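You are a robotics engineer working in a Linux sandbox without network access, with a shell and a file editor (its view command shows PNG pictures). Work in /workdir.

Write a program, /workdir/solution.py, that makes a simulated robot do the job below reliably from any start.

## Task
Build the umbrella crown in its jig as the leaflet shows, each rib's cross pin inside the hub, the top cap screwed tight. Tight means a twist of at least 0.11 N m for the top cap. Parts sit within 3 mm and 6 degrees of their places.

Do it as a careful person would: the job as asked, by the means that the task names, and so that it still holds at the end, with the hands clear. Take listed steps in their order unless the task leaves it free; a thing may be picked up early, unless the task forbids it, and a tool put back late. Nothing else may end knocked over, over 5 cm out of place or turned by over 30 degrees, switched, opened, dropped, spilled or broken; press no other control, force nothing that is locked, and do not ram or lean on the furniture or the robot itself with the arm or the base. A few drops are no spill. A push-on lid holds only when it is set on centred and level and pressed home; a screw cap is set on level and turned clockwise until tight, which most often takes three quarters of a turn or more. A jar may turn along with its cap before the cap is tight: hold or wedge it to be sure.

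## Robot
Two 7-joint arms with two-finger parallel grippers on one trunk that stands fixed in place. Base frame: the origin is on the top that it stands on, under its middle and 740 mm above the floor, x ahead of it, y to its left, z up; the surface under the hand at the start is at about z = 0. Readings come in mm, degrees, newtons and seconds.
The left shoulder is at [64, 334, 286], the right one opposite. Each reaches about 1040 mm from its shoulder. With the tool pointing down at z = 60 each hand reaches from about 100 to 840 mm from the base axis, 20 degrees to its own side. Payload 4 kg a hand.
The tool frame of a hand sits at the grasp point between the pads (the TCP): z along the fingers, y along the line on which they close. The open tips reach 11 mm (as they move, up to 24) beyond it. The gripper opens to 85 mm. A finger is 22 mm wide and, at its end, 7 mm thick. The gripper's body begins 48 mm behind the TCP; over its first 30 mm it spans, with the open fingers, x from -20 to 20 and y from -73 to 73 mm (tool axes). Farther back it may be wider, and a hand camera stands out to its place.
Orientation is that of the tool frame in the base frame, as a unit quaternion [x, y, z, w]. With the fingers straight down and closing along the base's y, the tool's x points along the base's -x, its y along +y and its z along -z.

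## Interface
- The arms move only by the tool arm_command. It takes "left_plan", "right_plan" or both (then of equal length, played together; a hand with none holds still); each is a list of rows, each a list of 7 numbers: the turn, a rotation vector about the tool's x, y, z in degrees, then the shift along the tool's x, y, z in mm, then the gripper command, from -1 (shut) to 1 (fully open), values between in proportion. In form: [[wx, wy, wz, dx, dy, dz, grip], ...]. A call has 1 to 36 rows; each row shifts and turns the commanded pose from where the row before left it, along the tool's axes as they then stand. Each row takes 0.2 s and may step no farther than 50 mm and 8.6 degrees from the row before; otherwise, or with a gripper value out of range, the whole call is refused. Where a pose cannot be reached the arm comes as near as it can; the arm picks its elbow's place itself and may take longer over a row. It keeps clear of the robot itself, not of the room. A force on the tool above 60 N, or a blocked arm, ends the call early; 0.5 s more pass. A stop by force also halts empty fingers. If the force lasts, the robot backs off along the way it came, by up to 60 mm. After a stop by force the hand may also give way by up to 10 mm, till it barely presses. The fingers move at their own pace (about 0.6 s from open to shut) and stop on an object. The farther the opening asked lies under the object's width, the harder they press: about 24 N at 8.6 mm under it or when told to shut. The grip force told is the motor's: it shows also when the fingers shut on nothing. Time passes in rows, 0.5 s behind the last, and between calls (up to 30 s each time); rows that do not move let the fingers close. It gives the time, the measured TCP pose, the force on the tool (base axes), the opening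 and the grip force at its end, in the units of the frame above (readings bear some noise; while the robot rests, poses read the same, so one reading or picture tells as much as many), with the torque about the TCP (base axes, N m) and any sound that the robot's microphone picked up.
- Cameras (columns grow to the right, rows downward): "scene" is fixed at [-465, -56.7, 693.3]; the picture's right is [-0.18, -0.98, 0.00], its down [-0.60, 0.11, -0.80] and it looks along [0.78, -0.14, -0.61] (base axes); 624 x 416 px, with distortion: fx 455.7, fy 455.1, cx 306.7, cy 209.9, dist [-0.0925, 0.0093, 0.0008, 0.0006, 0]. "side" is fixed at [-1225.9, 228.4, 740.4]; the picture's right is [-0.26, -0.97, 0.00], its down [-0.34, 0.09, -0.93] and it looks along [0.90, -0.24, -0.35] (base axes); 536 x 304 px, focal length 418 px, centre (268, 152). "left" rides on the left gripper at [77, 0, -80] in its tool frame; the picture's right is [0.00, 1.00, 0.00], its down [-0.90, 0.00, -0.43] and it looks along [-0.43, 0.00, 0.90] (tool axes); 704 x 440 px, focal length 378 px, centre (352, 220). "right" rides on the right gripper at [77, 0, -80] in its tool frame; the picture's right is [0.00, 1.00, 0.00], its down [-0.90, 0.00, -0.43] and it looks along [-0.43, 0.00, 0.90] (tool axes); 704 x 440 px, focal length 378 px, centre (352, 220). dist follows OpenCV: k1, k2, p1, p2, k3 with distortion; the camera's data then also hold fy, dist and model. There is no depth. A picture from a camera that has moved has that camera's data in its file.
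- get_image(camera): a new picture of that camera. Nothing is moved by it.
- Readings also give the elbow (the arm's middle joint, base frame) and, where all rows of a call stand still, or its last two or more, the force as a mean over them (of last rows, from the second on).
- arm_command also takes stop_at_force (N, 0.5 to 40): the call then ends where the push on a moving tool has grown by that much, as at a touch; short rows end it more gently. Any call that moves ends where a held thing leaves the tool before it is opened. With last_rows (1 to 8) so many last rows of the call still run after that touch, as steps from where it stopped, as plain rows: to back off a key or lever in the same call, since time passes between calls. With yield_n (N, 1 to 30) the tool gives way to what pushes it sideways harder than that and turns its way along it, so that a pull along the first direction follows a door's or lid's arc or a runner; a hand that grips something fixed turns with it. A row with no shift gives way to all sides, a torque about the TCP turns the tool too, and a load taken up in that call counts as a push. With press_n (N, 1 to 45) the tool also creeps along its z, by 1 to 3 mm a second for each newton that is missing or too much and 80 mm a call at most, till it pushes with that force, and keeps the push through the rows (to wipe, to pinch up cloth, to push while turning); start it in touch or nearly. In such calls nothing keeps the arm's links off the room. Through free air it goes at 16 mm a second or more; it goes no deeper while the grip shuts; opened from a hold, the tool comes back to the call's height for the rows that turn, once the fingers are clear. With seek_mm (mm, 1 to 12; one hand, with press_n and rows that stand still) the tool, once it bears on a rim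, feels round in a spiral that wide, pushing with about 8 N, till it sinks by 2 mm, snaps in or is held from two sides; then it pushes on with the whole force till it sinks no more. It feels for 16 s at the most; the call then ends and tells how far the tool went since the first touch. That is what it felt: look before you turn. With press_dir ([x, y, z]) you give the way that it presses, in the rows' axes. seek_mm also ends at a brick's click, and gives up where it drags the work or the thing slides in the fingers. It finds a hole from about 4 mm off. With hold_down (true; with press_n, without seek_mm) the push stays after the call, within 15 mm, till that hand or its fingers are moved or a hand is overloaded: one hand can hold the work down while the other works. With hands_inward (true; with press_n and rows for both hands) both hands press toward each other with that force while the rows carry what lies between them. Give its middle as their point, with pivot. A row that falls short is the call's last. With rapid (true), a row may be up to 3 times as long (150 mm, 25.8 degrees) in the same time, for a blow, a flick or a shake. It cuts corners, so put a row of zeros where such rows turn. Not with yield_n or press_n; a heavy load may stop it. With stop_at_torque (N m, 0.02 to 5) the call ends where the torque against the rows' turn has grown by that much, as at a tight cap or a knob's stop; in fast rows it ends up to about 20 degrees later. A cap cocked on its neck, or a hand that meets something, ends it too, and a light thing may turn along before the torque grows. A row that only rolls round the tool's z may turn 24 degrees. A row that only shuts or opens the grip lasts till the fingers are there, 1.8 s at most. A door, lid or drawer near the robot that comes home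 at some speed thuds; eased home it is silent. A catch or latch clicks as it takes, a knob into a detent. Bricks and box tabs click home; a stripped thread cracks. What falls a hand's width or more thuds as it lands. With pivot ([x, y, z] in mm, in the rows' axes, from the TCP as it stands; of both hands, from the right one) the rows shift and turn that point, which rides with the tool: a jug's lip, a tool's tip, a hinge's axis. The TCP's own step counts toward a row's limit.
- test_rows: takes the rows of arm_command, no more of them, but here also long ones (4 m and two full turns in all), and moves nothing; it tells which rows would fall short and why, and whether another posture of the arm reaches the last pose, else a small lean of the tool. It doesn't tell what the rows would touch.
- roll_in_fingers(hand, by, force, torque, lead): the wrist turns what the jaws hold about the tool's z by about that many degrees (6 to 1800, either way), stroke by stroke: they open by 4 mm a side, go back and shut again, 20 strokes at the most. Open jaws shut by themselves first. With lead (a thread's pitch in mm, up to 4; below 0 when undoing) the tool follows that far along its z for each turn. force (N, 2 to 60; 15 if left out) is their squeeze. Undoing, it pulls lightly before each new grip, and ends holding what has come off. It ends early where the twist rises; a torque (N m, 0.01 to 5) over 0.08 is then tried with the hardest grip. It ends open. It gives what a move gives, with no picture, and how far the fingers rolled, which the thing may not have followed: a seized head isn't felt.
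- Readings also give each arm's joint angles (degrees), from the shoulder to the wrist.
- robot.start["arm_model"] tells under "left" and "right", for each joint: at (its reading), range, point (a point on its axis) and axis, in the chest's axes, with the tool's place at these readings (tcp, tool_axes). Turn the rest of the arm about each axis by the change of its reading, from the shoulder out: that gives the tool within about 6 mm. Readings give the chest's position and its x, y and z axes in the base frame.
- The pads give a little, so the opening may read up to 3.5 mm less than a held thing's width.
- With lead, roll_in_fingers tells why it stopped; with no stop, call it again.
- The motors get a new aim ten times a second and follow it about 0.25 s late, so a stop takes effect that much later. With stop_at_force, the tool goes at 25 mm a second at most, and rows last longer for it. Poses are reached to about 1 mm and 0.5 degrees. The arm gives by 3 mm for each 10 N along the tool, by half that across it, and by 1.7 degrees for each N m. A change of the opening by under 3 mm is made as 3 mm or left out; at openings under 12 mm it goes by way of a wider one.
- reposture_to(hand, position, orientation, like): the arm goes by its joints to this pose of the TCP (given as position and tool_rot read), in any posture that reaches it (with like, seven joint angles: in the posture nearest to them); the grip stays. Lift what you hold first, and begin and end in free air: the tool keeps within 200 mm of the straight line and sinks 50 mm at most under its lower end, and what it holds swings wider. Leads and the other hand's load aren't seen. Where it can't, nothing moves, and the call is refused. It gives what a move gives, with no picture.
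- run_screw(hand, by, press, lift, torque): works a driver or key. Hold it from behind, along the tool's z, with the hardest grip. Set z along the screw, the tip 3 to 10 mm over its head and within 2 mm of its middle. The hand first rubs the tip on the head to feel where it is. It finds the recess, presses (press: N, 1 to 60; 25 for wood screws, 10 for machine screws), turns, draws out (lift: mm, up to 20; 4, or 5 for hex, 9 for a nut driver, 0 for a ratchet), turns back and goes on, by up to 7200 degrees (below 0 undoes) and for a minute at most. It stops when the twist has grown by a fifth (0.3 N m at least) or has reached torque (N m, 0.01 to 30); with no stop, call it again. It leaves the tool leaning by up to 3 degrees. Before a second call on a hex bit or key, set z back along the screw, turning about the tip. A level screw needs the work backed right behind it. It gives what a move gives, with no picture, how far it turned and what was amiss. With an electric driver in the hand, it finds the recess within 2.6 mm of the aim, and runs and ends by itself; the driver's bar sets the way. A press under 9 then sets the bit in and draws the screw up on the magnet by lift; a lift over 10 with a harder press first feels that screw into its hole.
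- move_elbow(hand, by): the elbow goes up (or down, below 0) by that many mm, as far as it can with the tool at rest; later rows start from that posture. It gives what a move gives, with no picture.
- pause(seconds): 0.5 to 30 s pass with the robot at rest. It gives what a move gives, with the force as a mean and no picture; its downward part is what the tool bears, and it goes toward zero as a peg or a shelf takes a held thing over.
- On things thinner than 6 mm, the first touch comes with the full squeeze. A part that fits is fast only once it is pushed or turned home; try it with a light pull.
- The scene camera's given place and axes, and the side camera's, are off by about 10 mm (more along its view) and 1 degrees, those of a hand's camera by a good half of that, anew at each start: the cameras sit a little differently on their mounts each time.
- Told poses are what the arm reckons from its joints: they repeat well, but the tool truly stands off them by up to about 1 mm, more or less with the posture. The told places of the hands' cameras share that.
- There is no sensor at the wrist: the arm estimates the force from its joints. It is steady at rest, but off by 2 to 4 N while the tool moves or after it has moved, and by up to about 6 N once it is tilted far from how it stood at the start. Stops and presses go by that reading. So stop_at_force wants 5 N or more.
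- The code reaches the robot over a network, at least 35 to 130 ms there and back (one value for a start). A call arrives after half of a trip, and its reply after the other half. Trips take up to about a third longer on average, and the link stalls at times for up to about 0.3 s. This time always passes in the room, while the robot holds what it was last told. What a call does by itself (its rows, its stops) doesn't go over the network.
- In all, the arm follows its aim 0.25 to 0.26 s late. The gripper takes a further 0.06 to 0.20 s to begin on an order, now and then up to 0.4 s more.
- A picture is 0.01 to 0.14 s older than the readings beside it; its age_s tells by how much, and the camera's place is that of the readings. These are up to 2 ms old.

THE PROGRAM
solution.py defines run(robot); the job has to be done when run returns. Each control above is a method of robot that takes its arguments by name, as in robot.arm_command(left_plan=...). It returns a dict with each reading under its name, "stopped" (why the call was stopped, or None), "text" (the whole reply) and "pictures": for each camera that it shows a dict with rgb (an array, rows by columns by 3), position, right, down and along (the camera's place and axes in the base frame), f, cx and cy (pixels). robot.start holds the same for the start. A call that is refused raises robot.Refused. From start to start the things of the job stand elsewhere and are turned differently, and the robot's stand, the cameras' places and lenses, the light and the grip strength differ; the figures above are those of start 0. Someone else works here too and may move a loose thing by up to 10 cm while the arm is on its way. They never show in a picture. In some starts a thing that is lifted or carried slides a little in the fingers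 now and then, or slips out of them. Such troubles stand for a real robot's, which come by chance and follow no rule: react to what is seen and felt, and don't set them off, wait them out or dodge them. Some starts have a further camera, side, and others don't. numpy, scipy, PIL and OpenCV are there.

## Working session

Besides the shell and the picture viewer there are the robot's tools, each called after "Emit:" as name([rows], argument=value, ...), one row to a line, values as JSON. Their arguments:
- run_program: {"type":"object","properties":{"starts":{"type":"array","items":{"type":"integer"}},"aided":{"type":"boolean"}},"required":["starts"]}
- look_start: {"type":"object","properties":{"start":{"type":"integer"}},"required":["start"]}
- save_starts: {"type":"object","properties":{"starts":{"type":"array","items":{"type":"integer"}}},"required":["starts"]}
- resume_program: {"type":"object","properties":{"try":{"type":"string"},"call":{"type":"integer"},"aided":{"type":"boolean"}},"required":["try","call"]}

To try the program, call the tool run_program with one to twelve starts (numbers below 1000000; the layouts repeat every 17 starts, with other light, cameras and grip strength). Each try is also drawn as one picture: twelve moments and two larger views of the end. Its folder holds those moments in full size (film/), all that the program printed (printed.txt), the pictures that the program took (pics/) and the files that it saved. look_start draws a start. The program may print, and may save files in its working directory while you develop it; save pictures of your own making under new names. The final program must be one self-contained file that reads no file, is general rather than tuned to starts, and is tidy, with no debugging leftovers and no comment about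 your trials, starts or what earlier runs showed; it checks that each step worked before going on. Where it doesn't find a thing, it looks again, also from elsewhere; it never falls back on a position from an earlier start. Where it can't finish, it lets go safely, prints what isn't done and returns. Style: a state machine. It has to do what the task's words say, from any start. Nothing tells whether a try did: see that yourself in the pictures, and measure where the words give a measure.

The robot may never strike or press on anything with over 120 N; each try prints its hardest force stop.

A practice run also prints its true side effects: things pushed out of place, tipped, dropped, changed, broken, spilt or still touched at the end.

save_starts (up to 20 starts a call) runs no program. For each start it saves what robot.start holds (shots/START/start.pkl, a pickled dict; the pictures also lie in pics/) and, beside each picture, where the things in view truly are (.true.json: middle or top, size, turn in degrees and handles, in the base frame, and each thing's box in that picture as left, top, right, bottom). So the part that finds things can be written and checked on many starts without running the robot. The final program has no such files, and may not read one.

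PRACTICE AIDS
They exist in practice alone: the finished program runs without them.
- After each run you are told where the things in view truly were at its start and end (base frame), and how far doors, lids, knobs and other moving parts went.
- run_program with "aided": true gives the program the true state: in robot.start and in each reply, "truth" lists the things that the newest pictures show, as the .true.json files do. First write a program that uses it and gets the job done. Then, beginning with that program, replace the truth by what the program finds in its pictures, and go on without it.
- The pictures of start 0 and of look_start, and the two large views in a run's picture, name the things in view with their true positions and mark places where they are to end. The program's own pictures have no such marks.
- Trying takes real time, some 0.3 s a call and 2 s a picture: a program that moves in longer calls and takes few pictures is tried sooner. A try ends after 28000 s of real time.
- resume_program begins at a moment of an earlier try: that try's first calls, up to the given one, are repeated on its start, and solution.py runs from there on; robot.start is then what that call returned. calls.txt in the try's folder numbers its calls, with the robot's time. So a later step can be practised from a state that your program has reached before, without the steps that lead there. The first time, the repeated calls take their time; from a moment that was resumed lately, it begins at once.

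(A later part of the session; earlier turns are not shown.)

```bash
cd /workdir && ls && wc -l src/*.py && cat src/a_head.py src/b_view.py
```

```text
an1.py
build.py
cam.py
crown.py
dev
fitjig.py
lay.py
lg.sh
meas.py
mkres.py
mont.py
ortho.py
pics
runs
shots
solution.py
src
start0
tools.py
v
  111 src/a_head.py
  222 src/b_view.py
  224 src/c_shapes.py
  250 src/d_find.py
  180 src/e_arm.py
  123 src/f_plan.py
   99 src/g_move.py
  292 src/h_job.py
 1501 total
"""Builds the umbrella crown in its jig with either hand, guided by the hand cameras.

Order of the leaflet: shaft, runner, spring, hub, six ribs, lock plate, washer, top cap.
Lengths are in mm, angles in degrees, poses in the base frame unless said otherwise.
"""
from collections import namedtuple
from functools import cached_property, lru_cache
from itertools import product

import cv2
import numpy as np
from scipy.ndimage import gaussian_filter1d, maximum_filter
from scipy.spatial import ConvexHull
from scipy.spatial.transform import Rotation

# ---------------------------------------------------------------- geometry

UP = np.array([0.0, 0.0, 1.0])
FLAT = np.array([1.0, 1.0, 0.0])


def vec(*values):
    return np.array(values, float)


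def norm(v):
    return np.linalg.norm(v, axis=-1)


def unit(v):
    return v / (norm(v)[..., None] + 1e-12)


def turn(vector):
    """Matrix of a rotation vector."""
    return cv2.Rodrigues(np.radians(np.asarray(vector, float)))[0]


def turn_z(angle):
    return turn([0, 0, angle])


def turn_of(matrix):
    """Rotation vector of a matrix."""
    return np.degrees(Rotation.from_matrix(matrix).as_rotvec())


def bearing(v):
    return float(np.degrees(np.arctan2(v[1], v[0])))


def angle_between(a, b):
    return float(np.degrees(np.arccos(np.clip(unit(a) @ unit(b), -1, 1))))


def wrap(angle, period=360):
    return (angle + period / 2) % period - period / 2


def heading(angle):
    return vec(np.cos(np.radians(angle)), np.sin(np.radians(angle)), 0)


class Pose:
    """A rigid placement: position p and axes R."""

    def __init__(self, p=(0, 0, 0), R=None):
        self.p = np.array(p, float)
        self.R = np.eye(3) if R is None else np.array(R, float)

    def __matmul__(self, other):
        return Pose(self.apply(other.p), self.R @ other.R)

    def apply(self, points):
        return np.asarray(points, float) @ self.R.T + self.p

    def local(self, points):
        return (np.asarray(points, float) - self.p) @ self.R

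    def inverse(self):
        return Pose(-self.R.T @ self.p, self.R.T)

    def shifted(self, shift):
        return Pose(self.p + shift, self.R)

    def at_height(self, z):
        return Pose([self.p[0], self.p[1], z], self.R)

    @property
    def yaw(self):
        return bearing(self.R[:, 0])

    @property
    def tilt(self):
        """How far the z axis is from plumb, whether it points up or down."""
        return 90 - abs(90 - angle_between(self.R[:, 2], UP))

    def spun(self, point, vector):
        """Turned about a point by a rotation vector."""
        return Pose(point, turn(vector)) @ self.shifted(-np.asarray(point))


def upright(p, yaw=0.0):
    return Pose(p, turn_z(yaw))


def tool_down(yaw, lean=0.0):
    """Axes of a tool that points down, its camera looking toward yaw, leaning that way."""
    return turn_z(yaw) @ turn([0, -lean, 0]) @ np.diag([-1.0, 1.0, -1.0])


# ---------------------------------------------------------------- pictures and edge fitting

CAMERA = Pose([77, 0, -79.6], [[0, -0.9026, -0.4305], [1, 0, 0], [0, -0.4305, 0.9026]])


def tip_reach(gap):
    """How far the finger tips stand beyond the TCP at an opening."""
    return float(np.interp(gap, [0, 9, 26, 40, 55, 70, 85], [24.3, 24.4, 24.0, 22.7, 20.2, 16.4, 11]))


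def behind_box(points, eye, low, high):
    """Which points an axis-aligned box hides from the eye."""
    way = eye - points
    way = np.where(np.abs(way) < 1e-9, 1e-9, way)
    a, b = (np.asarray(low) - points) / way, (np.asarray(high) - points) / way
    enter, leave = np.minimum(a, b).max(-1), np.maximum(a, b).min(-1)
    return (leave > np.maximum(enter, 0)) & (enter < 1)


def behind_drum(points, eye, radius, bottom, top):
    """Which points a cylinder on the z axis hides from the eye."""
    way = eye - points
    rise = np.where(np.abs(way[:, 2]) < 1e-9, 1e-9, way[:, 2])
    a, b = (bottom - points[:, 2]) / rise, (top - points[:, 2]) / rise
    first, last = np.maximum(np.minimum(a, b), 0), np.minimum(np.maximum(a, b), 1)
    nearest = -(points[:, :2] * way[:, :2]).sum(1) / (norm(way[:, :2]) ** 2 + 1e-9)
    t = np.clip(nearest, first, np.maximum(first, last))
    return (last > first) & (norm(points[:, :2] + t[:, None] * way[:, :2]) < radius)


class View:
    """One picture of a hand camera, with the places of the camera and of the fingers."""

    def __init__(self, picture, hand, tcp, gap, mount):
        self.hand, self.gap = hand, gap
        self.rgb = picture["rgb"].astype(np.float32)
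        self.focal, self.centre = picture["f"], vec(picture["cx"], picture["cy"])
        u, _, vt = np.linalg.svd(np.stack([picture[k] for k in ("right", "down", "along")], 1))
        self.tool = Pose(tcp, u @ vt @ CAMERA.R.T)
        self.set_mount(mount)

    def set_mount(self, mount):
        """Corrects the told camera pose by how the camera truly sits on its mount."""
        self.camera = self.tool @ CAMERA @ Pose(mount[:3], turn(mount[3:]))

    def project(self, points):
        q = self.camera.local(points)
        return self.centre + self.focal * q[..., :2] / np.maximum(q[..., 2:], 1.0)

    def on_level(self, pixels, z):
        """The points at height z that these pixels show."""
        d = (np.asarray(pixels, float) - self.centre) / self.focal
        rays = np.concatenate([d, np.ones_like(d[..., :1])], -1) @ self.camera.R.T
        return self.camera.p + rays * (z - self.camera.p[2]) / np.minimum(rays[..., 2:], -1e-3)

    def sees(self, points, border=5):
        """Which points lie in the picture and not behind a finger."""
        size = vec(*self.rgb.shape[1::-1])
        pixels = self.project(points)
        seen = ((pixels > border) & (pixels < size - 1 - border)).all(-1)
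        seen &= self.camera.local(points)[..., 2] > 30
        local, eye = self.tool.local(points), self.tool.local(self.camera.p)
        tip, inner = tip_reach(self.gap), self.gap / 2
        for side in (vec(1, 1, 1), vec(1, -1, 1)):
            for low, high in (([-12, inner + 0.3, tip - 40], [12, inner + 9, tip + 1]),
                              ([-9, inner + 8, tip - 40], [9, inner + 16, tip - 3]),
                              ([-21, inner - 2, -70], [21, inner + 50, tip - 36])):
                seen &= ~behind_box(local * side, eye * side, low, high)
        return seen

    def sample(self, pixels, image=None):
        image = self.rgb if image is None else image
        flat = np.asarray(pixels, np.float32).reshape(-1, 2)
        grid = np.pad(flat, ((0, -len(flat) % 1024), (0, 0))).reshape(-1, 1024, 2)
        out = cv2.remap(image, grid, None, cv2.INTER_LINEAR, borderMode=cv2.BORDER_REPLICATE)
        return out.reshape(grid.shape[0] * 1024, -1)[:len(flat)].reshape(*np.shape(pixels)[:-1], -1)

    def normals(self, points, tangents):
        """Pixels of edge points, and the edges' normals there (to the inside of an outline)."""
        pixels = self.project(points)
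        along = unit(self.project(points + 0.1 * tangents) - pixels)
        return pixels, np.stack([along[:, 1], -along[:, 0]], 1)

    @cached_property
    def slopes(self):
        """Colour change per pixel along columns and along rows."""
        soft = cv2.GaussianBlur(self.rgb, (0, 0), 1.0)
        return [cv2.Sobel(soft, cv2.CV_32F, i, 1 - i, scale=1 / 8) for i in (1, 0)]

    @cached_property
    def clear(self):
        """1 at the pixels that no finger covers."""
        height, width = self.rgb.shape[:2]
        pixels = np.stack(np.meshgrid(np.arange(2, width, 4), np.arange(2, height, 4)), -1)
        rays = np.dstack([(pixels - self.centre) / self.focal, np.ones(pixels.shape[:2])])
        seen = self.sees(self.camera.apply(300 * rays), 0).astype(np.float32)
        return cv2.resize(cv2.erode(seen, np.ones((3, 3))), (width, height))

    @cached_property
    def tints(self):
        """Each pixel's log brightness, redness and blueness against the bench round it."""
        red, green, blue = cv2.split(np.log(cv2.GaussianBlur(self.rgb, (0, 0), 0.7) + 4))
        tints = np.dstack([green, red - green, blue - green])
        wood = (green > 3.6) & (np.abs(red - green - 0.28) < 0.2) & (np.abs(blue - green + 0.3) < 0.2)
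        usual = np.median(tints[wood], 0) if wood.sum() > 2000 else vec(4.5, 0.26, -0.29)
        sums = cv2.resize(np.dstack([tints - usual, green * 0 + 1]) * wood[..., None], None,
                          fx=1 / 8, fy=1 / 8, interpolation=cv2.INTER_AREA)
        sums = cv2.resize(cv2.GaussianBlur(sums, (0, 0), 5), green.shape[::-1])
        return (tints - usual - sums[..., :3] / (sums[..., 3:] + 0.05)).astype(np.float32)

    def find_edges(self, points, tangents, inks, reach):
        """The strongest edge across each model edge point, within reach pixels."""
        pixels, across = self.normals(points, tangents)
        along = np.stack([-across[:, 1], across[:, 0]], 1)
        steps = np.arange(-reach - 3, reach + 3.01, 0.5)
        grid = (pixels[:, None, None] + steps[:, None, None] * across[:, None, None]
                + np.arange(-2.0, 3.0)[:, None] * along[:, None, None])
        slope = 2 * gaussian_filter1d(self.sample(grid).mean(2), 1.5, axis=1, order=1)
        power = contrast(slope, inks[:, None])
        peak = np.zeros(power.shape, bool)
        peak[:, 6:-6] = (power[:, 6:-6] >= power[:, 5:-7]) & (power[:, 6:-6] >= power[:, 7:-5])
        merit = np.where(peak, np.maximum(power, 0) * np.exp(-0.5 * (steps / reach) ** 2), -1)
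        k, i = merit[:, 6:-6].argmax(1) + 6, np.arange(len(points))
        a, b, c = power[i, k - 1], power[i, k], power[i, k + 1]
        offset = steps[k] + np.clip(0.25 * (a - c) / np.minimum(a - 2 * b + c, -1e-6), -0.5, 0.5)
        weight = np.where(peak[i, k], np.clip((b - 2) / 5, 0, 1), 0)
        return pixels + offset[:, None] * across, across, weight


def contrast(slope, inks):
    """Edge strength: along the expected colour step where one is given, else of any kind."""
    return np.where(inks.any(-1), (slope * inks).sum(-1), norm(slope))


Fit = namedtuple("Fit", "pose support count")


def visible_edges(view, shape, pose, screen=None):
    """The edge points of a shape that a view can show: places, tangents and colour steps."""
    points, tangents, inks = shape.outline(pose.local(view.camera.p))
    world = pose.apply(points)
    seen = view.sees(world)
    if screen is not None:
        seen &= ~screen(world, view.camera.p)
    return points[seen], tangents[seen], inks[seen]


def scan(view, shape, pose, shifts, screen=None):
    """How well the shape's edges match the picture at each shift of its pose (0 to 1)."""
    points, tangents, inks = visible_edges(view, shape, pose, screen)
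    if len(points) < 8:
        return np.zeros(len(shifts))
    keep = np.linspace(0, len(points) - 1, min(len(points), 120)).astype(int)
    points, inks = pose.apply(points[keep]), inks[keep]
    across = view.normals(points, tangents[keep] @ pose.R.T)[1]
    pixels = view.project(points + shifts[:, None])
    du, dv = (view.sample(pixels, slope) for slope in view.slopes)
    nu, nv = across[:, :1], across[:, 1:]
    normal, lateral = contrast(du * nu + dv * nv, inks), norm(dv * nu - du * nv)
    return (np.maximum(normal - lateral, 0) / (np.abs(normal) + lateral + 5)).mean(1)


def match_edges(view, shape, pose, reach, screen=None):
    """A view, the shape's edge points in it, and for each the edge found, its normal and weight."""
    points, tangents, inks = visible_edges(view, shape, pose, screen)
    if not len(points):
        return view, points, np.zeros((0, 2)), np.zeros((0, 2)), np.zeros(0)
    return (view, points, *view.find_edges(pose.apply(points), tangents @ pose.R.T, inks, reach))


def solve(residuals, start, spread, weight, scale):
    """Robust least squares; spread tells how far each unknown may be from zero."""
    x, free = start.copy(), np.flatnonzero(spread)
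    for _ in range(3):
        r = residuals(x)
        slope = np.stack([(residuals(x + 0.01 * np.eye(len(x))[i]) - r) / 0.01 for i in free], 1)
        w = weight / (1 + (r / scale) ** 2) / (2 * scale) ** 2
        prior = 1 / spread[free] ** 2
        x[free] -= np.linalg.solve(slope.T @ (slope * w[:, None]) + np.diag(prior),
                                   slope.T @ (w * r) + prior * x[free])
    return x


def fit(views, shape, start, spread, axes=None, screen=None, reaches=(4, 2.5, 1.5, 1.5)):
    """Refines a pose on the edges; spread is its freedom (3 shifts, 3 turns) along the axes."""
    axes = np.eye(3) if axes is None else axes

    def placed(x):
        return Pose(start.p + axes @ x[:3], turn(axes @ x[3:]) @ start.R)

    def residuals(x):
        pose = placed(x)
        return np.concatenate([((view.project(pose.apply(points)) - found) * across).sum(1)
                               for view, points, found, across, _ in matches])

    x = np.zeros(6)
    for reach in reaches:
        matches = [match_edges(view, shape, placed(x), reach, screen) for view in views]
        if sum(len(m[1]) for m in matches) < 8:
            return Fit(start, 0.0, 0)
        weight = np.concatenate([m[4] for m in matches])
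        x = solve(residuals, x, np.array(spread, float), weight, max(0.35, reach / 4))
    return Fit(placed(x), float((weight * (np.abs(residuals(x)) < 0.8)).mean()), len(weight))


def grid(*spans, axes=None):
    """Shifts on a lattice; each span is (half width, step) along one axis."""
    lines = [np.arange(-round(h / s), round(h / s) + 1) * s if h else [0.0] for h, s in spans]
    shifts = np.stack(np.meshgrid(*lines, indexing="ij"), -1).reshape(-1, 3)
    return shifts if axes is None else shifts @ axes.T


def best_matches(views, shape, poses, shifts, screen=None):
    """Each of the poses at the best of the shifts, the best of them first."""
    scores = np.array([sum(scan(view, shape, pose, shifts, screen) for view in views) for pose in poses])
    return [poses[i].shifted(shifts[scores[i].argmax()]) for i in np.argsort(-scores.max(1))]


def best_match(view, shape, poses, shifts, screen=None):
    return best_matches([view], shape, poses, shifts, screen)[0]
```

```bash
cd /workdir && cat src/c_shapes.py src/d_find.py
```

```text
# ---------------------------------------------------------------- shapes of the things
# A shape gives its edges as seen from an eye in its own frame: points, tangents that run
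# counter-clockwise round it, and the colour step expected on the way in (zeros for any).

ANY = np.zeros(3)
LIGHTER, DARKER, BLUER = unit(vec(1, 1, 1)), unit(vec(-1, -1, -1)), unit(vec(-3, 0, 2))


def ring(radius, z, ink=ANY, pitch=1.2):
    angles = np.linspace(0, 2 * np.pi, int(max(16, 2 * np.pi * radius / pitch)), endpoint=False)
    c, s, o = np.cos(angles), np.sin(angles), np.zeros(len(angles))
    return np.stack([radius * c, radius * s, o + z], 1), np.stack([-s, c, o], 1), o[:, None] + ink


def line(a, b, ink=ANY, pitch=1.2):
    a, b = np.asarray(a, float), np.asarray(b, float)
    n = int(max(1, norm(b - a) / pitch))
    t = (np.arange(n)[:, None] + 0.5) / n
    return a + t * (b - a), 0 * t + unit(b - a), 0 * t + ink


def join(edges):
    return tuple(np.concatenate(part) for part in zip(*edges))


def polygon(corners, z, ink=ANY, pitch=1.2, trim=0.6):
    points = np.array([[x, y, z] for x, y in corners], float)
    return join([line(a + trim * unit(b - a), b - trim * unit(b - a), ink, pitch)
                 for a, b in zip(points, np.roll(points, -1, 0))])


def moved(edges, pose):
    return pose.apply(edges[0]), edges[1] @ pose.R.T, edges[2]


def only(edges, keep):
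    return tuple(part[keep] for part in edges)


def flanks(corners, bottom, top, eye, ink=ANY, pitch=1.2):
    """The two upright edges that bound a convex prism for the eye."""
    rays = np.asarray(corners, float) - eye[:2]
    middle = rays.mean(0)
    angles = np.arctan2(middle[0] * rays[:, 1] - middle[1] * rays[:, 0], rays @ middle)
    right, left = corners[angles.argmin()], corners[angles.argmax()]
    return join([line([*right, bottom], [*right, top], ink, pitch),
                 line([*left, top], [*left, bottom], ink, pitch)])


def rectangle(x0, x1, half_width):
    return np.array([[x0, -half_width], [x1, -half_width], [x1, half_width], [x0, half_width]], float)


class Drum:
    """An upright cylinder."""

    def __init__(self, radius, bottom, top, ink=ANY):
        self.radius, self.bottom, self.top, self.ink = radius, bottom, top, ink
        self.rims = join([ring(radius, top, ink), ring(radius, bottom, ink)])
        self.corners = ring(radius, 0, pitch=0.3)[0][:, :2]

    def hides(self, points, eye, grown):
        return behind_drum(points, eye, self.radius + grown, self.bottom - grown, self.top + grown)

    def distance(self, points):
        aside = norm(points[:, :2]) - self.radius
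        above = np.maximum(points[:, 2] - self.top, self.bottom - points[:, 2])
        return np.where((aside > 0) & (above > 0), np.hypot(aside, above), np.maximum(aside, above))

    def edges(self, eye):
        if norm(eye[:2]) < 2 * self.radius or self.top - self.bottom < 3:
            return self.rims
        return join([self.rims, flanks(self.corners, self.bottom, self.top, eye, self.ink)])


class Block:
    """A convex solid through outlines (corners, z), from the bottom up."""

    def __init__(self, *layers, yaw=0.0, ink=ANY, pitch=1.2):
        pose = upright([0, 0, 0], yaw)
        levels = [np.c_[corners, np.full(len(corners), z)] for corners, z in layers]
        self.planes = ConvexHull(pose.apply(np.vstack(levels))).equations
        self.lines = moved(join([polygon(corners, z, ink, pitch) for corners, z in layers]
                                + [line(a, b, ANY, pitch) for low, high in zip(levels, levels[1:])
                                   for a, b in zip(low, high) if norm(b - a) > 2]), pose)

    def hides(self, points, eye, grown):
        normals, offsets = self.planes[:, :3], self.planes[:, 3] - grown
        rate = (eye - points) @ normals.T
        t = -(points @ normals.T + offsets) / np.where(np.abs(rate) < 1e-9, 1e-9, rate)
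        enter, leave = np.where(rate < 0, t, 0).max(1), np.where(rate >= 0, t, 1).min(1)
        return leave > np.maximum(enter, 0)

    def distance(self, points):
        return (points @ self.planes[:, :3].T + self.planes[:, 3]).max(1)

    def edges(self, eye):
        return self.lines


class Placed:
    """A shape at a pose, as a solid of a larger shape."""

    def __init__(self, shape, pose):
        self.shape, self.pose = shape, pose

    def hides(self, points, eye, grown):
        return self.shape.hides(self.pose.local(points), self.pose.local(eye), grown)

    def distance(self, points):
        return self.shape.distance(self.pose.local(points))

    def edges(self, eye):
        return moved(self.shape.outline(self.pose.local(eye)), self.pose)


class Shape:
    """Solids and further marks on them."""

    def __init__(self, *solids, marks=()):
        self.solids, self.marks = solids, list(marks)

    def hides(self, points, eye, grown=0.0):
        return np.any([solid.hides(points, eye, grown) for solid in self.solids], 0)

    def distance(self, points):
        return np.min([solid.distance(points) for solid in self.solids], 0)

    def outline(self, eye):
        edges = join([solid.edges(eye) for solid in self.solids] + self.marks)
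        return only(edges, ~self.hides(edges[0], eye, -0.02))

    @cached_property
    def hull(self):
        """Points that span the shape."""
        return join([solid.edges(1000 * UP) for solid in self.solids] + self.marks)[0]


def hub_block(inner, half_slot, outer=17.65):
    """Outline of one of the blocks between the hub's slots."""
    corner = outer * heading(30 - np.degrees(np.arcsin(half_slot / outer)))[:2]
    y = (inner / 2 - half_slot) / np.cos(np.pi / 6)
    return np.array([[inner, -y], corner * [1, -1], [outer, 0], corner, [inner, y]])


HEXAGON = np.array([5.2 * heading(60 * k)[:2] for k in range(6)])
SQUARE = rectangle(-24, 24, 24)
STAND = Shape(Block((SQUARE, 0), (SQUARE, 6), ink=BLUER, pitch=2), Drum(11, 6, 26))
SHAFT = Shape(Block((HEXAGON, 0), (HEXAGON, 85), pitch=1.0), Drum(2.9, 85, 118))
TIP = Shape(Drum(3.05, -9, -1.1), marks=[ring(2, 0, pitch=0.5)])
RUNNER = Shape(Drum(12.6, 24, 32), Drum(8.55, 0, 24), Drum(9.5, 0, 1), marks=[ring(5.45, 32, pitch=0.5)])
SPRING = Shape(Drum(7, 0.3, 19.7))
HUB = Shape(Drum(9, 0, 13), Drum(17.9, 13, 15), Drum(6.4, 15, 19.7),
            *[Block((hub_block(11.2, 2.1), 15), (hub_block(11.2, 2.1), 19.4),
                    (hub_block(12.2, 3.1), 21), yaw=30 + 60 * k) for k in range(6)],
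            marks=[ring(5.55, 21), ring(3.17, 21, DARKER, 0.5)])
PLATE = Shape(Drum(17, 0, 3.05), Drum(8.6, 3.05, 9), marks=[ring(3.15, 9, DARKER, 0.5)])
WASHER = Shape(Drum(10.7, 0, 6.2), marks=[ring(3.15, 6.2, DARKER, 0.5)])
CAP = Shape(Drum(13.15, 0, 16.6))
RIB = Shape(Block((rectangle(43, 55.5, 2.9), 0), (rectangle(43, 55.5, 2.9), 5), ink=DARKER),
            marks=[polygon(rectangle(-54, 42.5, 1.75), 4.5, LIGHTER, 2.5, 0.3),
                   polygon(rectangle(-42.2, 38, 0.85), 4.5, DARKER, 2.5, 0.3),
                   polygon(rectangle(-56.7, -54.3, 3.3), 3, LIGHTER, 0.6, 0.3)])
RIB_BULK = Block((rectangle(-57, 57, 3), 0), (rectangle(-57, 57, 3), 6), pitch=50)
DISC = Drum(112, 0, 10.4)
LEAFLET = Shape(Block((rectangle(0, 200, 215), 0), (rectangle(130, 145, 215), 270), pitch=50))

MAST = Shape(Drum(52, 0, 120), Block((rectangle(-40, 40, 30), 100), (rectangle(-440, -360, 30), 700), pitch=50))


class Jig(Shape):
    """The blue disc with its socket and six forked posts; x points to a post."""

    RADIUS, FLOOR, SOCKET = 112.0, 12.0, 34.0
    POST = rectangle(88.4, 100, 8)

    def __init__(self):
        super().__init__(Drum(15, 0, self.SOCKET),
                         *[Block((self.POST, 0), (self.POST, 113), yaw=60 * k) for k in range(6)])

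    def outline(self, eye):
        sectors = [upright([0, 0, 0], 60 * k) for k in range(6)]
        edges = join([ring(self.RADIUS, self.FLOOR, BLUER, 6), ring(15, self.SOCKET, LIGHTER, 2.5)]
                     + [moved(flanks(self.POST, 16, 90, s.local(eye), ANY, 5), s) for s in sectors])
        return only(edges, ~self.hides(edges[0], eye, -0.05))


JIG = Jig()


def match_jig(view, near):
    """Fits the jig to one view, starting from a rough place."""
    pose = near
    for spread, yaws in (((24, 2), np.arange(0, 60, 3)), ((3, 0.7), np.arange(-3, 3.1, 1))):
        poses = [upright(pose.p + z * UP, pose.yaw + yaw) for yaw in yaws for z in (-5, 0, 5)]
        pose = best_match(view, JIG, poses, grid(spread, spread, (0, 1)))
    return fit([view], JIG, pose, [10, 10, 10, 2, 2, 5], reaches=(8, 5, 3, 2))


def calibrate(views, near):
    """Finds how the camera sits on its mount, and the jig's pose, from views of the jig."""
    poses = [match_jig(view, near).pose for view in views]
    start = upright(np.mean([pose.p for pose in poses], 0) * [1, 1, 0], poses[0].yaw)
    poses = [pose @ upright([0, 0, 0], 60 * round((start.yaw - pose.yaw) / 60)) for pose in poses]

    def placed(x):
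        for view in views:
            view.set_mount(x[:6])
        return upright(start.p + [x[6], x[7], 0], start.yaw + x[8])

    def residuals(x):
        pose = placed(x)
        return np.concatenate([((view.project(pose.apply(points)) - found) * across).sum(1)
                               for view, points, found, across, _ in matches])

    x, spread = np.zeros(9), vec(8, 8, 8, 1, 1, 1, 20, 20, 5)
    for reach, scale in ((2, 6), (3, 1), (2, 0.4), (1.5, 0.35)):
        matches = [match_edges(view, JIG, pose, reach) for view, pose in zip(views, poses)]
        weight = np.concatenate([m[4] for m in matches])
        x = solve(residuals, x, spread, weight, scale)
        poses = [placed(x)] * len(views)
    return x[:6], Fit(poses[0], float((weight * (np.abs(residuals(x)) < 0.8)).mean()), len(weight))


# ---------------------------------------------------------------- finding things on the bench


def tinted(tints, colour):
    """How well tints lie in a colour's ranges of brightness, redness and blueness (0 to 1)."""
    low, high = np.array(colour, np.float32).T
    outside = np.maximum(low - tints, tints - high) / np.float32([0.3, 0.08, 0.1])
    return np.clip(0.5 - outside.max(-1), 0, 1)


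WOOD = (-0.8, 0.6), (-0.1, 0.15), (-0.2, 0.12)
BLUE = (-1.0, 0.3), (-1.2, -0.34), (0.3, 1.2)
BLACK = (-4, -0.42), (-0.5, -0.06), (0.06, 0.6)
STEEL = (-0.6, 1.5), (-0.36, -0.1), (0.11, 0.45)
CREAM = (-0.3, 1.2), (-0.35, -0.09), (-0.2, 0.11)
BRASS = (-0.7, 1.5), (-0.3, 0.4), (-2.5, -0.28)
RED = (-1.2, 0.4), (0.27, 1.5), (-0.1, 0.6)


class Chart:
    """A square lattice on a level."""

    def __init__(self, middle, half, cell, z):
        line = np.arange(-half, half + 0.1, cell)
        self.cell = cell
        self.points = np.stack(np.meshgrid(middle[0] + line, middle[1] + line, [z], indexing="ij"),
                               -1)[:, :, 0].astype(np.float32)

    def read(self, view):
        """The tints that a view shows on the lattice, and where it shows them."""
        pixels = view.project(self.points).astype(np.float32)
        ahead = view.camera.local(self.points)[..., 2] > 0.4 * norm(self.points - view.camera.p)
        tints, clear = (cv2.remap(image, pixels, None, cv2.INTER_LINEAR)
                        for image in (view.tints, view.clear))
        return tints, clear * ahead.astype(np.float32)

    def mean(self, image, region, reach, yaw=0.0):
        """The image's mean over a region, a test of x and y, set on each cell and turned by yaw."""
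        line = np.arange(-(reach // self.cell), reach // self.cell + 1) * self.cell
        x, y, _ = np.moveaxis(np.dstack(np.meshgrid(line, line, [0], indexing="ij")) @ turn_z(yaw), -1, 0)
        weights = region(x, y).astype(np.float32)
        return cv2.filter2D(image, -1, weights / weights.sum(), borderType=cv2.BORDER_CONSTANT)

    def overview(self, views, colour):
        """The share of the views that show each cell in a colour, and the best that any shows."""
        shown = [(tinted(tints, colour) * seen, seen) for tints, seen in map(self.read, views)]
        hits, seen = np.moveaxis(np.array(shown), 1, 0)
        return hits.sum(0) / (seen.sum(0) + 0.1), hits.max(0), seen.max(0)


def find_jig(views):
    """The rough place of the blue disc, or None."""
    chart = Chart([300, 0], 800, 5, Jig.FLOOR)
    blue = chart.overview(views, BLUE)[0]
    score = (chart.mean(blue, lambda x, y: np.hypot(x, y) < Jig.RADIUS, 115)
             - chart.mean(blue, lambda x, y: np.abs(np.hypot(x, y) - 128) < 12, 140))
    return upright(chart.points.reshape(-1, 3)[score.argmax()] * [1, 1, 0]) if score.max() > 0.3 else None


def find_leaflet(views, jig):
    """The pose of the middle of the leaflet's lower edge, x pointing behind it, or None."""
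    chart = Chart(jig.p, 600, 5, 0)
    _, wood, seen = chart.overview(views, WOOD)
    bench = np.maximum(wood, np.float32(norm(chart.points - jig.p) < Jig.RADIUS + 10))
    bench = cv2.morphologyEx(bench, cv2.MORPH_OPEN, np.ones((3, 3)))
    offsets, best = chart.points - jig.p, (0.0, None)
    for yaw in range(0, 360, 3):
        sheet = chart.mean(seen * (1 - bench), lambda x, y: (abs(x - 20) < 20) & (abs(y) < 210), 220, yaw)
        front = chart.mean(bench, lambda x, y: (abs(x + 12) < 12) & (abs(y) < 210), 220, yaw)
        sides = chart.mean(bench, lambda x, y: (abs(x - 20) < 20) & (abs(abs(y) - 235) < 25), 270, yaw)
        score = sheet * front * sides * (offsets @ heading(yaw) > 100) * (norm(offsets) < 400)
        if score.max() > best[0]:
            best = score.max(), upright(chart.points.reshape(-1, 3)[score.argmax()], yaw)
    return best[1] if best[0] > 0.2 else None


class Walls:
    """The sides of the bare bench top, but for those that are open toward a free point of the room."""

    def __init__(self, views, jig, shoulders, free):
        chart = Chart(jig.p, 900, 10, 0)
        share, best, _ = chart.overview(views, WOOD)
        wood = cv2.morphologyEx(np.uint8(best > 0.8), cv2.MORPH_OPEN, np.ones((5, 5)))
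        _, labels, sizes, _ = cv2.connectedComponentsWithStats(wood)
        large = 1 + np.flatnonzero(sizes[1:, cv2.CC_STAT_AREA] > 0.15 * wood.sum())
        inside = [chart.points[np.isin(labels, large)]] + [p + ring(100, 0, pitch=40)[0] for p in shoulders]
        sides = ConvexHull(np.vstack(inside)[:, :2]).equations
        self.sides = sides[sides[:, :2] @ free[:2] + sides[:, 2] < 0]
        self.bare = chart.points[cv2.erode(np.uint8(share > 0.6), np.ones((7, 7))) > 0]

    def distance(self, points):
        return -(points[:, :2] @ self.sides[:, :2].T + self.sides[:, 2]).max(1)


class Kind:
    """What a sort of part looks like: its shape, colour and size, and how it repeats when turned."""

    def __init__(self, name, shape, colour, radius, height, period=None, length=0.0, level=0.0):
        self.name, self.shape, self.colour = name, shape, colour
        self.radius, self.height, self.length = radius, height, length
        self.period, self.level = period, level
        self.bulk = RIB_BULK if length else shape

    def blobs(self, view, chart, tints, seen):
        """Strength and rough pose of each patch of this colour and size on a view's chart."""
        match = tinted(tints, self.colour) * seen
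        ground = np.maximum(tinted(tints, WOOD), tinted(tints, BLUE) * (self.colour != BLUE))
        clutter = np.maximum(match, 0.7 * (1 - ground) * seen)
        rim = self.radius + (5 if self.length else 8 + self.height / 3)
        core, reach = max(2, 0.85 * self.radius), self.length + rim + 4
        yaws = np.arange(0, 180, 5.0) if self.length else [0.0]

        def away(x, y):
            return np.hypot(np.maximum(abs(x) - self.length, 0), y)

        scores = np.array([chart.mean(match, lambda x, y: away(x, y) <= core, reach, yaw)
                           - chart.mean(clutter, lambda x, y: abs(away(x, y) - rim) < 3, reach, yaw)
                           for yaw in yaws])
        score = scores.max(0)
        peaks = np.argwhere((score > 0.2) & (score == maximum_filter(score, 11)))
        z = self.level + (self.height if self.height < 7 else self.height / 2)
        return [(score[i, k], upright(view.on_level(view.project(chart.points[i, k]), z),
                                      yaws[scores[:, i, k].argmax()]).at_height(self.level))
                for i, k in peaks]

    def settle(self, view, rough, screen=None):
        """Fits the shape near a rough pose."""
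        step = max(0.5, norm(rough.p - view.camera.p) / 300)
        if self.length:
            yaws, spans = [-2, 0, 2, 178, 180, 182], ((20, step), (3, step))
        else:
            yaws, spans = np.arange(0, self.period or 1, 5), ((6, step), (6, step))
        pose = best_match(view, self.shape, [rough @ upright([0, 0, 0], yaw) for yaw in yaws],
                          grid(*spans, (0, 1), axes=rough.R), screen)
        return fit([view], self.shape, pose, [3, 3, 0, 0, 0, 4 if self.period else 0],
                   screen=screen, reaches=(3, 2, 1.5))

    def recognise(self, view, rough, screen=None):
        """Like settle, but without support where a part of the same colour fits better."""
        found = self.settle(view, rough, screen)
        rivals = [k for k in KINDS.values() if k.colour == self.colour == BLACK and k is not self]
        if any(k.settle(view, rough, screen).support > found.support for k in rivals):
            return found._replace(support=0.0)
        return found


KINDS = {kind.name: kind for kind in (
    Kind("stand", STAND, BLUE, 26, 6, period=90),
    Kind("runner", RUNNER, BLACK, 12.75, 32),
    Kind("spring", SPRING, STEEL, 7.4, 20),
    Kind("hub", HUB, CREAM, 17.9, 21, period=60),
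    Kind("rib", RIB, STEEL, 1.8, 4.5, period=360, length=50, level=12),
    Kind("plate", PLATE, BRASS, 17, 9),
    Kind("washer", WASHER, RED, 11, 6),
    Kind("cap", CAP, BLACK, 14, 18))}

Sighting = namedtuple("Sighting", "pose score")


class Bench:
    """What is known of the bench: the things that stay, and where the loose ones were seen."""

    def __init__(self, jig, leaflet, walls, shoulders):
        self.jig, self.walls = jig, walls
        self.fixtures = [(jig, JIG), (leaflet, LEAFLET), (Pose(), MAST)]
        self.fixtures += [(Pose(p * [1, 1, 0]), Drum(50, 0, 340)) for p in shoulders]
        self.seen = {name: [] for name in KINDS}
        self.built = []
        self.shaft_waits = True

    def screen(self, points, eye, grown=0.5):
        """Which points the fixtures hide from the eye."""
        return np.any([solid.hides(pose.local(points), pose.local(eye), grown)
                       for pose, solid in self.fixtures], 0)

    def sight(self, views, names, middle=None, half=560):
        """Where the views show each of the named kinds, the likeliest place first."""
        middle = self.jig.p if middle is None else middle
        found = {name: [] for name in names}
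        for view in views:
            centre = middle if half < 300 else view.on_level(view.centre + [0, 40], 0)
            chart = Chart(centre, min(half, 0.9 * view.camera.p[2]), 2.0, 10)
            tints, seen = chart.read(view)
            for name in names:
                kind = KINDS[name]
                blobs = [(strength, pose) for strength, pose in kind.blobs(view, chart, tints, seen)
                         if norm(pose.p - middle) < half
                         and not self.screen(pose.p[None] + 0.5 * kind.height * UP, view.camera.p, 4)[0]]
                for strength, pose in sorted(blobs, key=lambda b: -b[0])[:8 if kind.length else 3]:
                    match = kind.recognise(view, pose, self.screen)
                    if match.support > 0.45 and match.count > 25:
                        nearness = 300 / max(200, norm(match.pose.p - view.camera.p))
                        found[name].append(Sighting(match.pose, nearness * strength * match.support ** 3))
        return {name: merged(sightings) for name, sightings in found.items()}

    def update(self, views, names, middle=None, half=560):
        """Takes in new views; what they should have shown again and do not becomes doubtful."""
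        def in_view(point):
            return ((middle is None or norm(point - middle) < half)
                    and any(view.sees(point[None], 40)[0] and not self.screen(point[None], view.camera.p, 8)[0]
                            for view in views))

        fresh = self.sight(views, names, middle, half)
        for name, sightings in fresh.items():
            old = [s._replace(score=s.score * (0.2 if in_view(s.pose.p) else 1)) for s in self.seen[name]
                   if all(norm(s.pose.p - new.pose.p) > 16 for new in sightings)]
            self.seen[name] = merged(sightings + old)
        return fresh

    def forget(self, name, place):
        self.seen[name] = [s for s in self.seen[name] if norm(s.pose.p - place) > 16]

    def obstacles(self, but=None):
        """The solids that a hand has to keep off, but for the part at the place but."""
        solids = self.fixtures + self.built + [(self.jig, DISC), (Pose(), self.walls)]
        for name, sightings in self.seen.items():
            for pose, _ in sightings[:6 if name == "rib" else 1]:
                if but is None or norm((pose.p - but)[:2]) > 16:
                    solids.append((pose, KINDS[name].bulk))
                    if name == "stand" and self.shaft_waits:
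                        solids.append((pose, Drum(6, 0, 125)))
        return solids

    def clearance(self, tools, balls, but=None):
        """The least distance from the obstacles of balls that ride on a tool at these poses."""
        centres = np.concatenate([tool.apply(balls[:, :3]) for tool in tools])
        radii = np.tile(balls[:, 3], len(tools))
        floor = (centres[:, 2] - radii)[radii > 10].min()
        return min(floor, *[(solid.distance(pose.local(centres)) - radii).min()
                            for pose, solid in self.obstacles(but)])


def merged(sightings):
    """Joins the sightings of one place; the best of them gives the pose."""
    groups = []
    for sighting in sorted(sightings, key=lambda s: -s.score):
        near = [i for i, group in enumerate(groups) if norm(group.pose.p - sighting.pose.p) < 16]
        if near:
            groups[near[0]] = groups[near[0]]._replace(score=groups[near[0]].score + 0.3 * sighting.score)
        else:
            groups.append(sighting)
    return sorted(groups, key=lambda s: -s.score)


def find_tip(view, jig):
    """Fits the top of the shaft that stands in the jig."""
    near = best_match(view, TIP, [jig.shifted(TIP_HEIGHT * UP)], grid((2.4, 0.3), (2.4, 0.3), (0, 1)))
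    return fit([view], TIP, near, [1, 1, 0, 0, 0, 0], reaches=(2, 1.5, 1.5))
```

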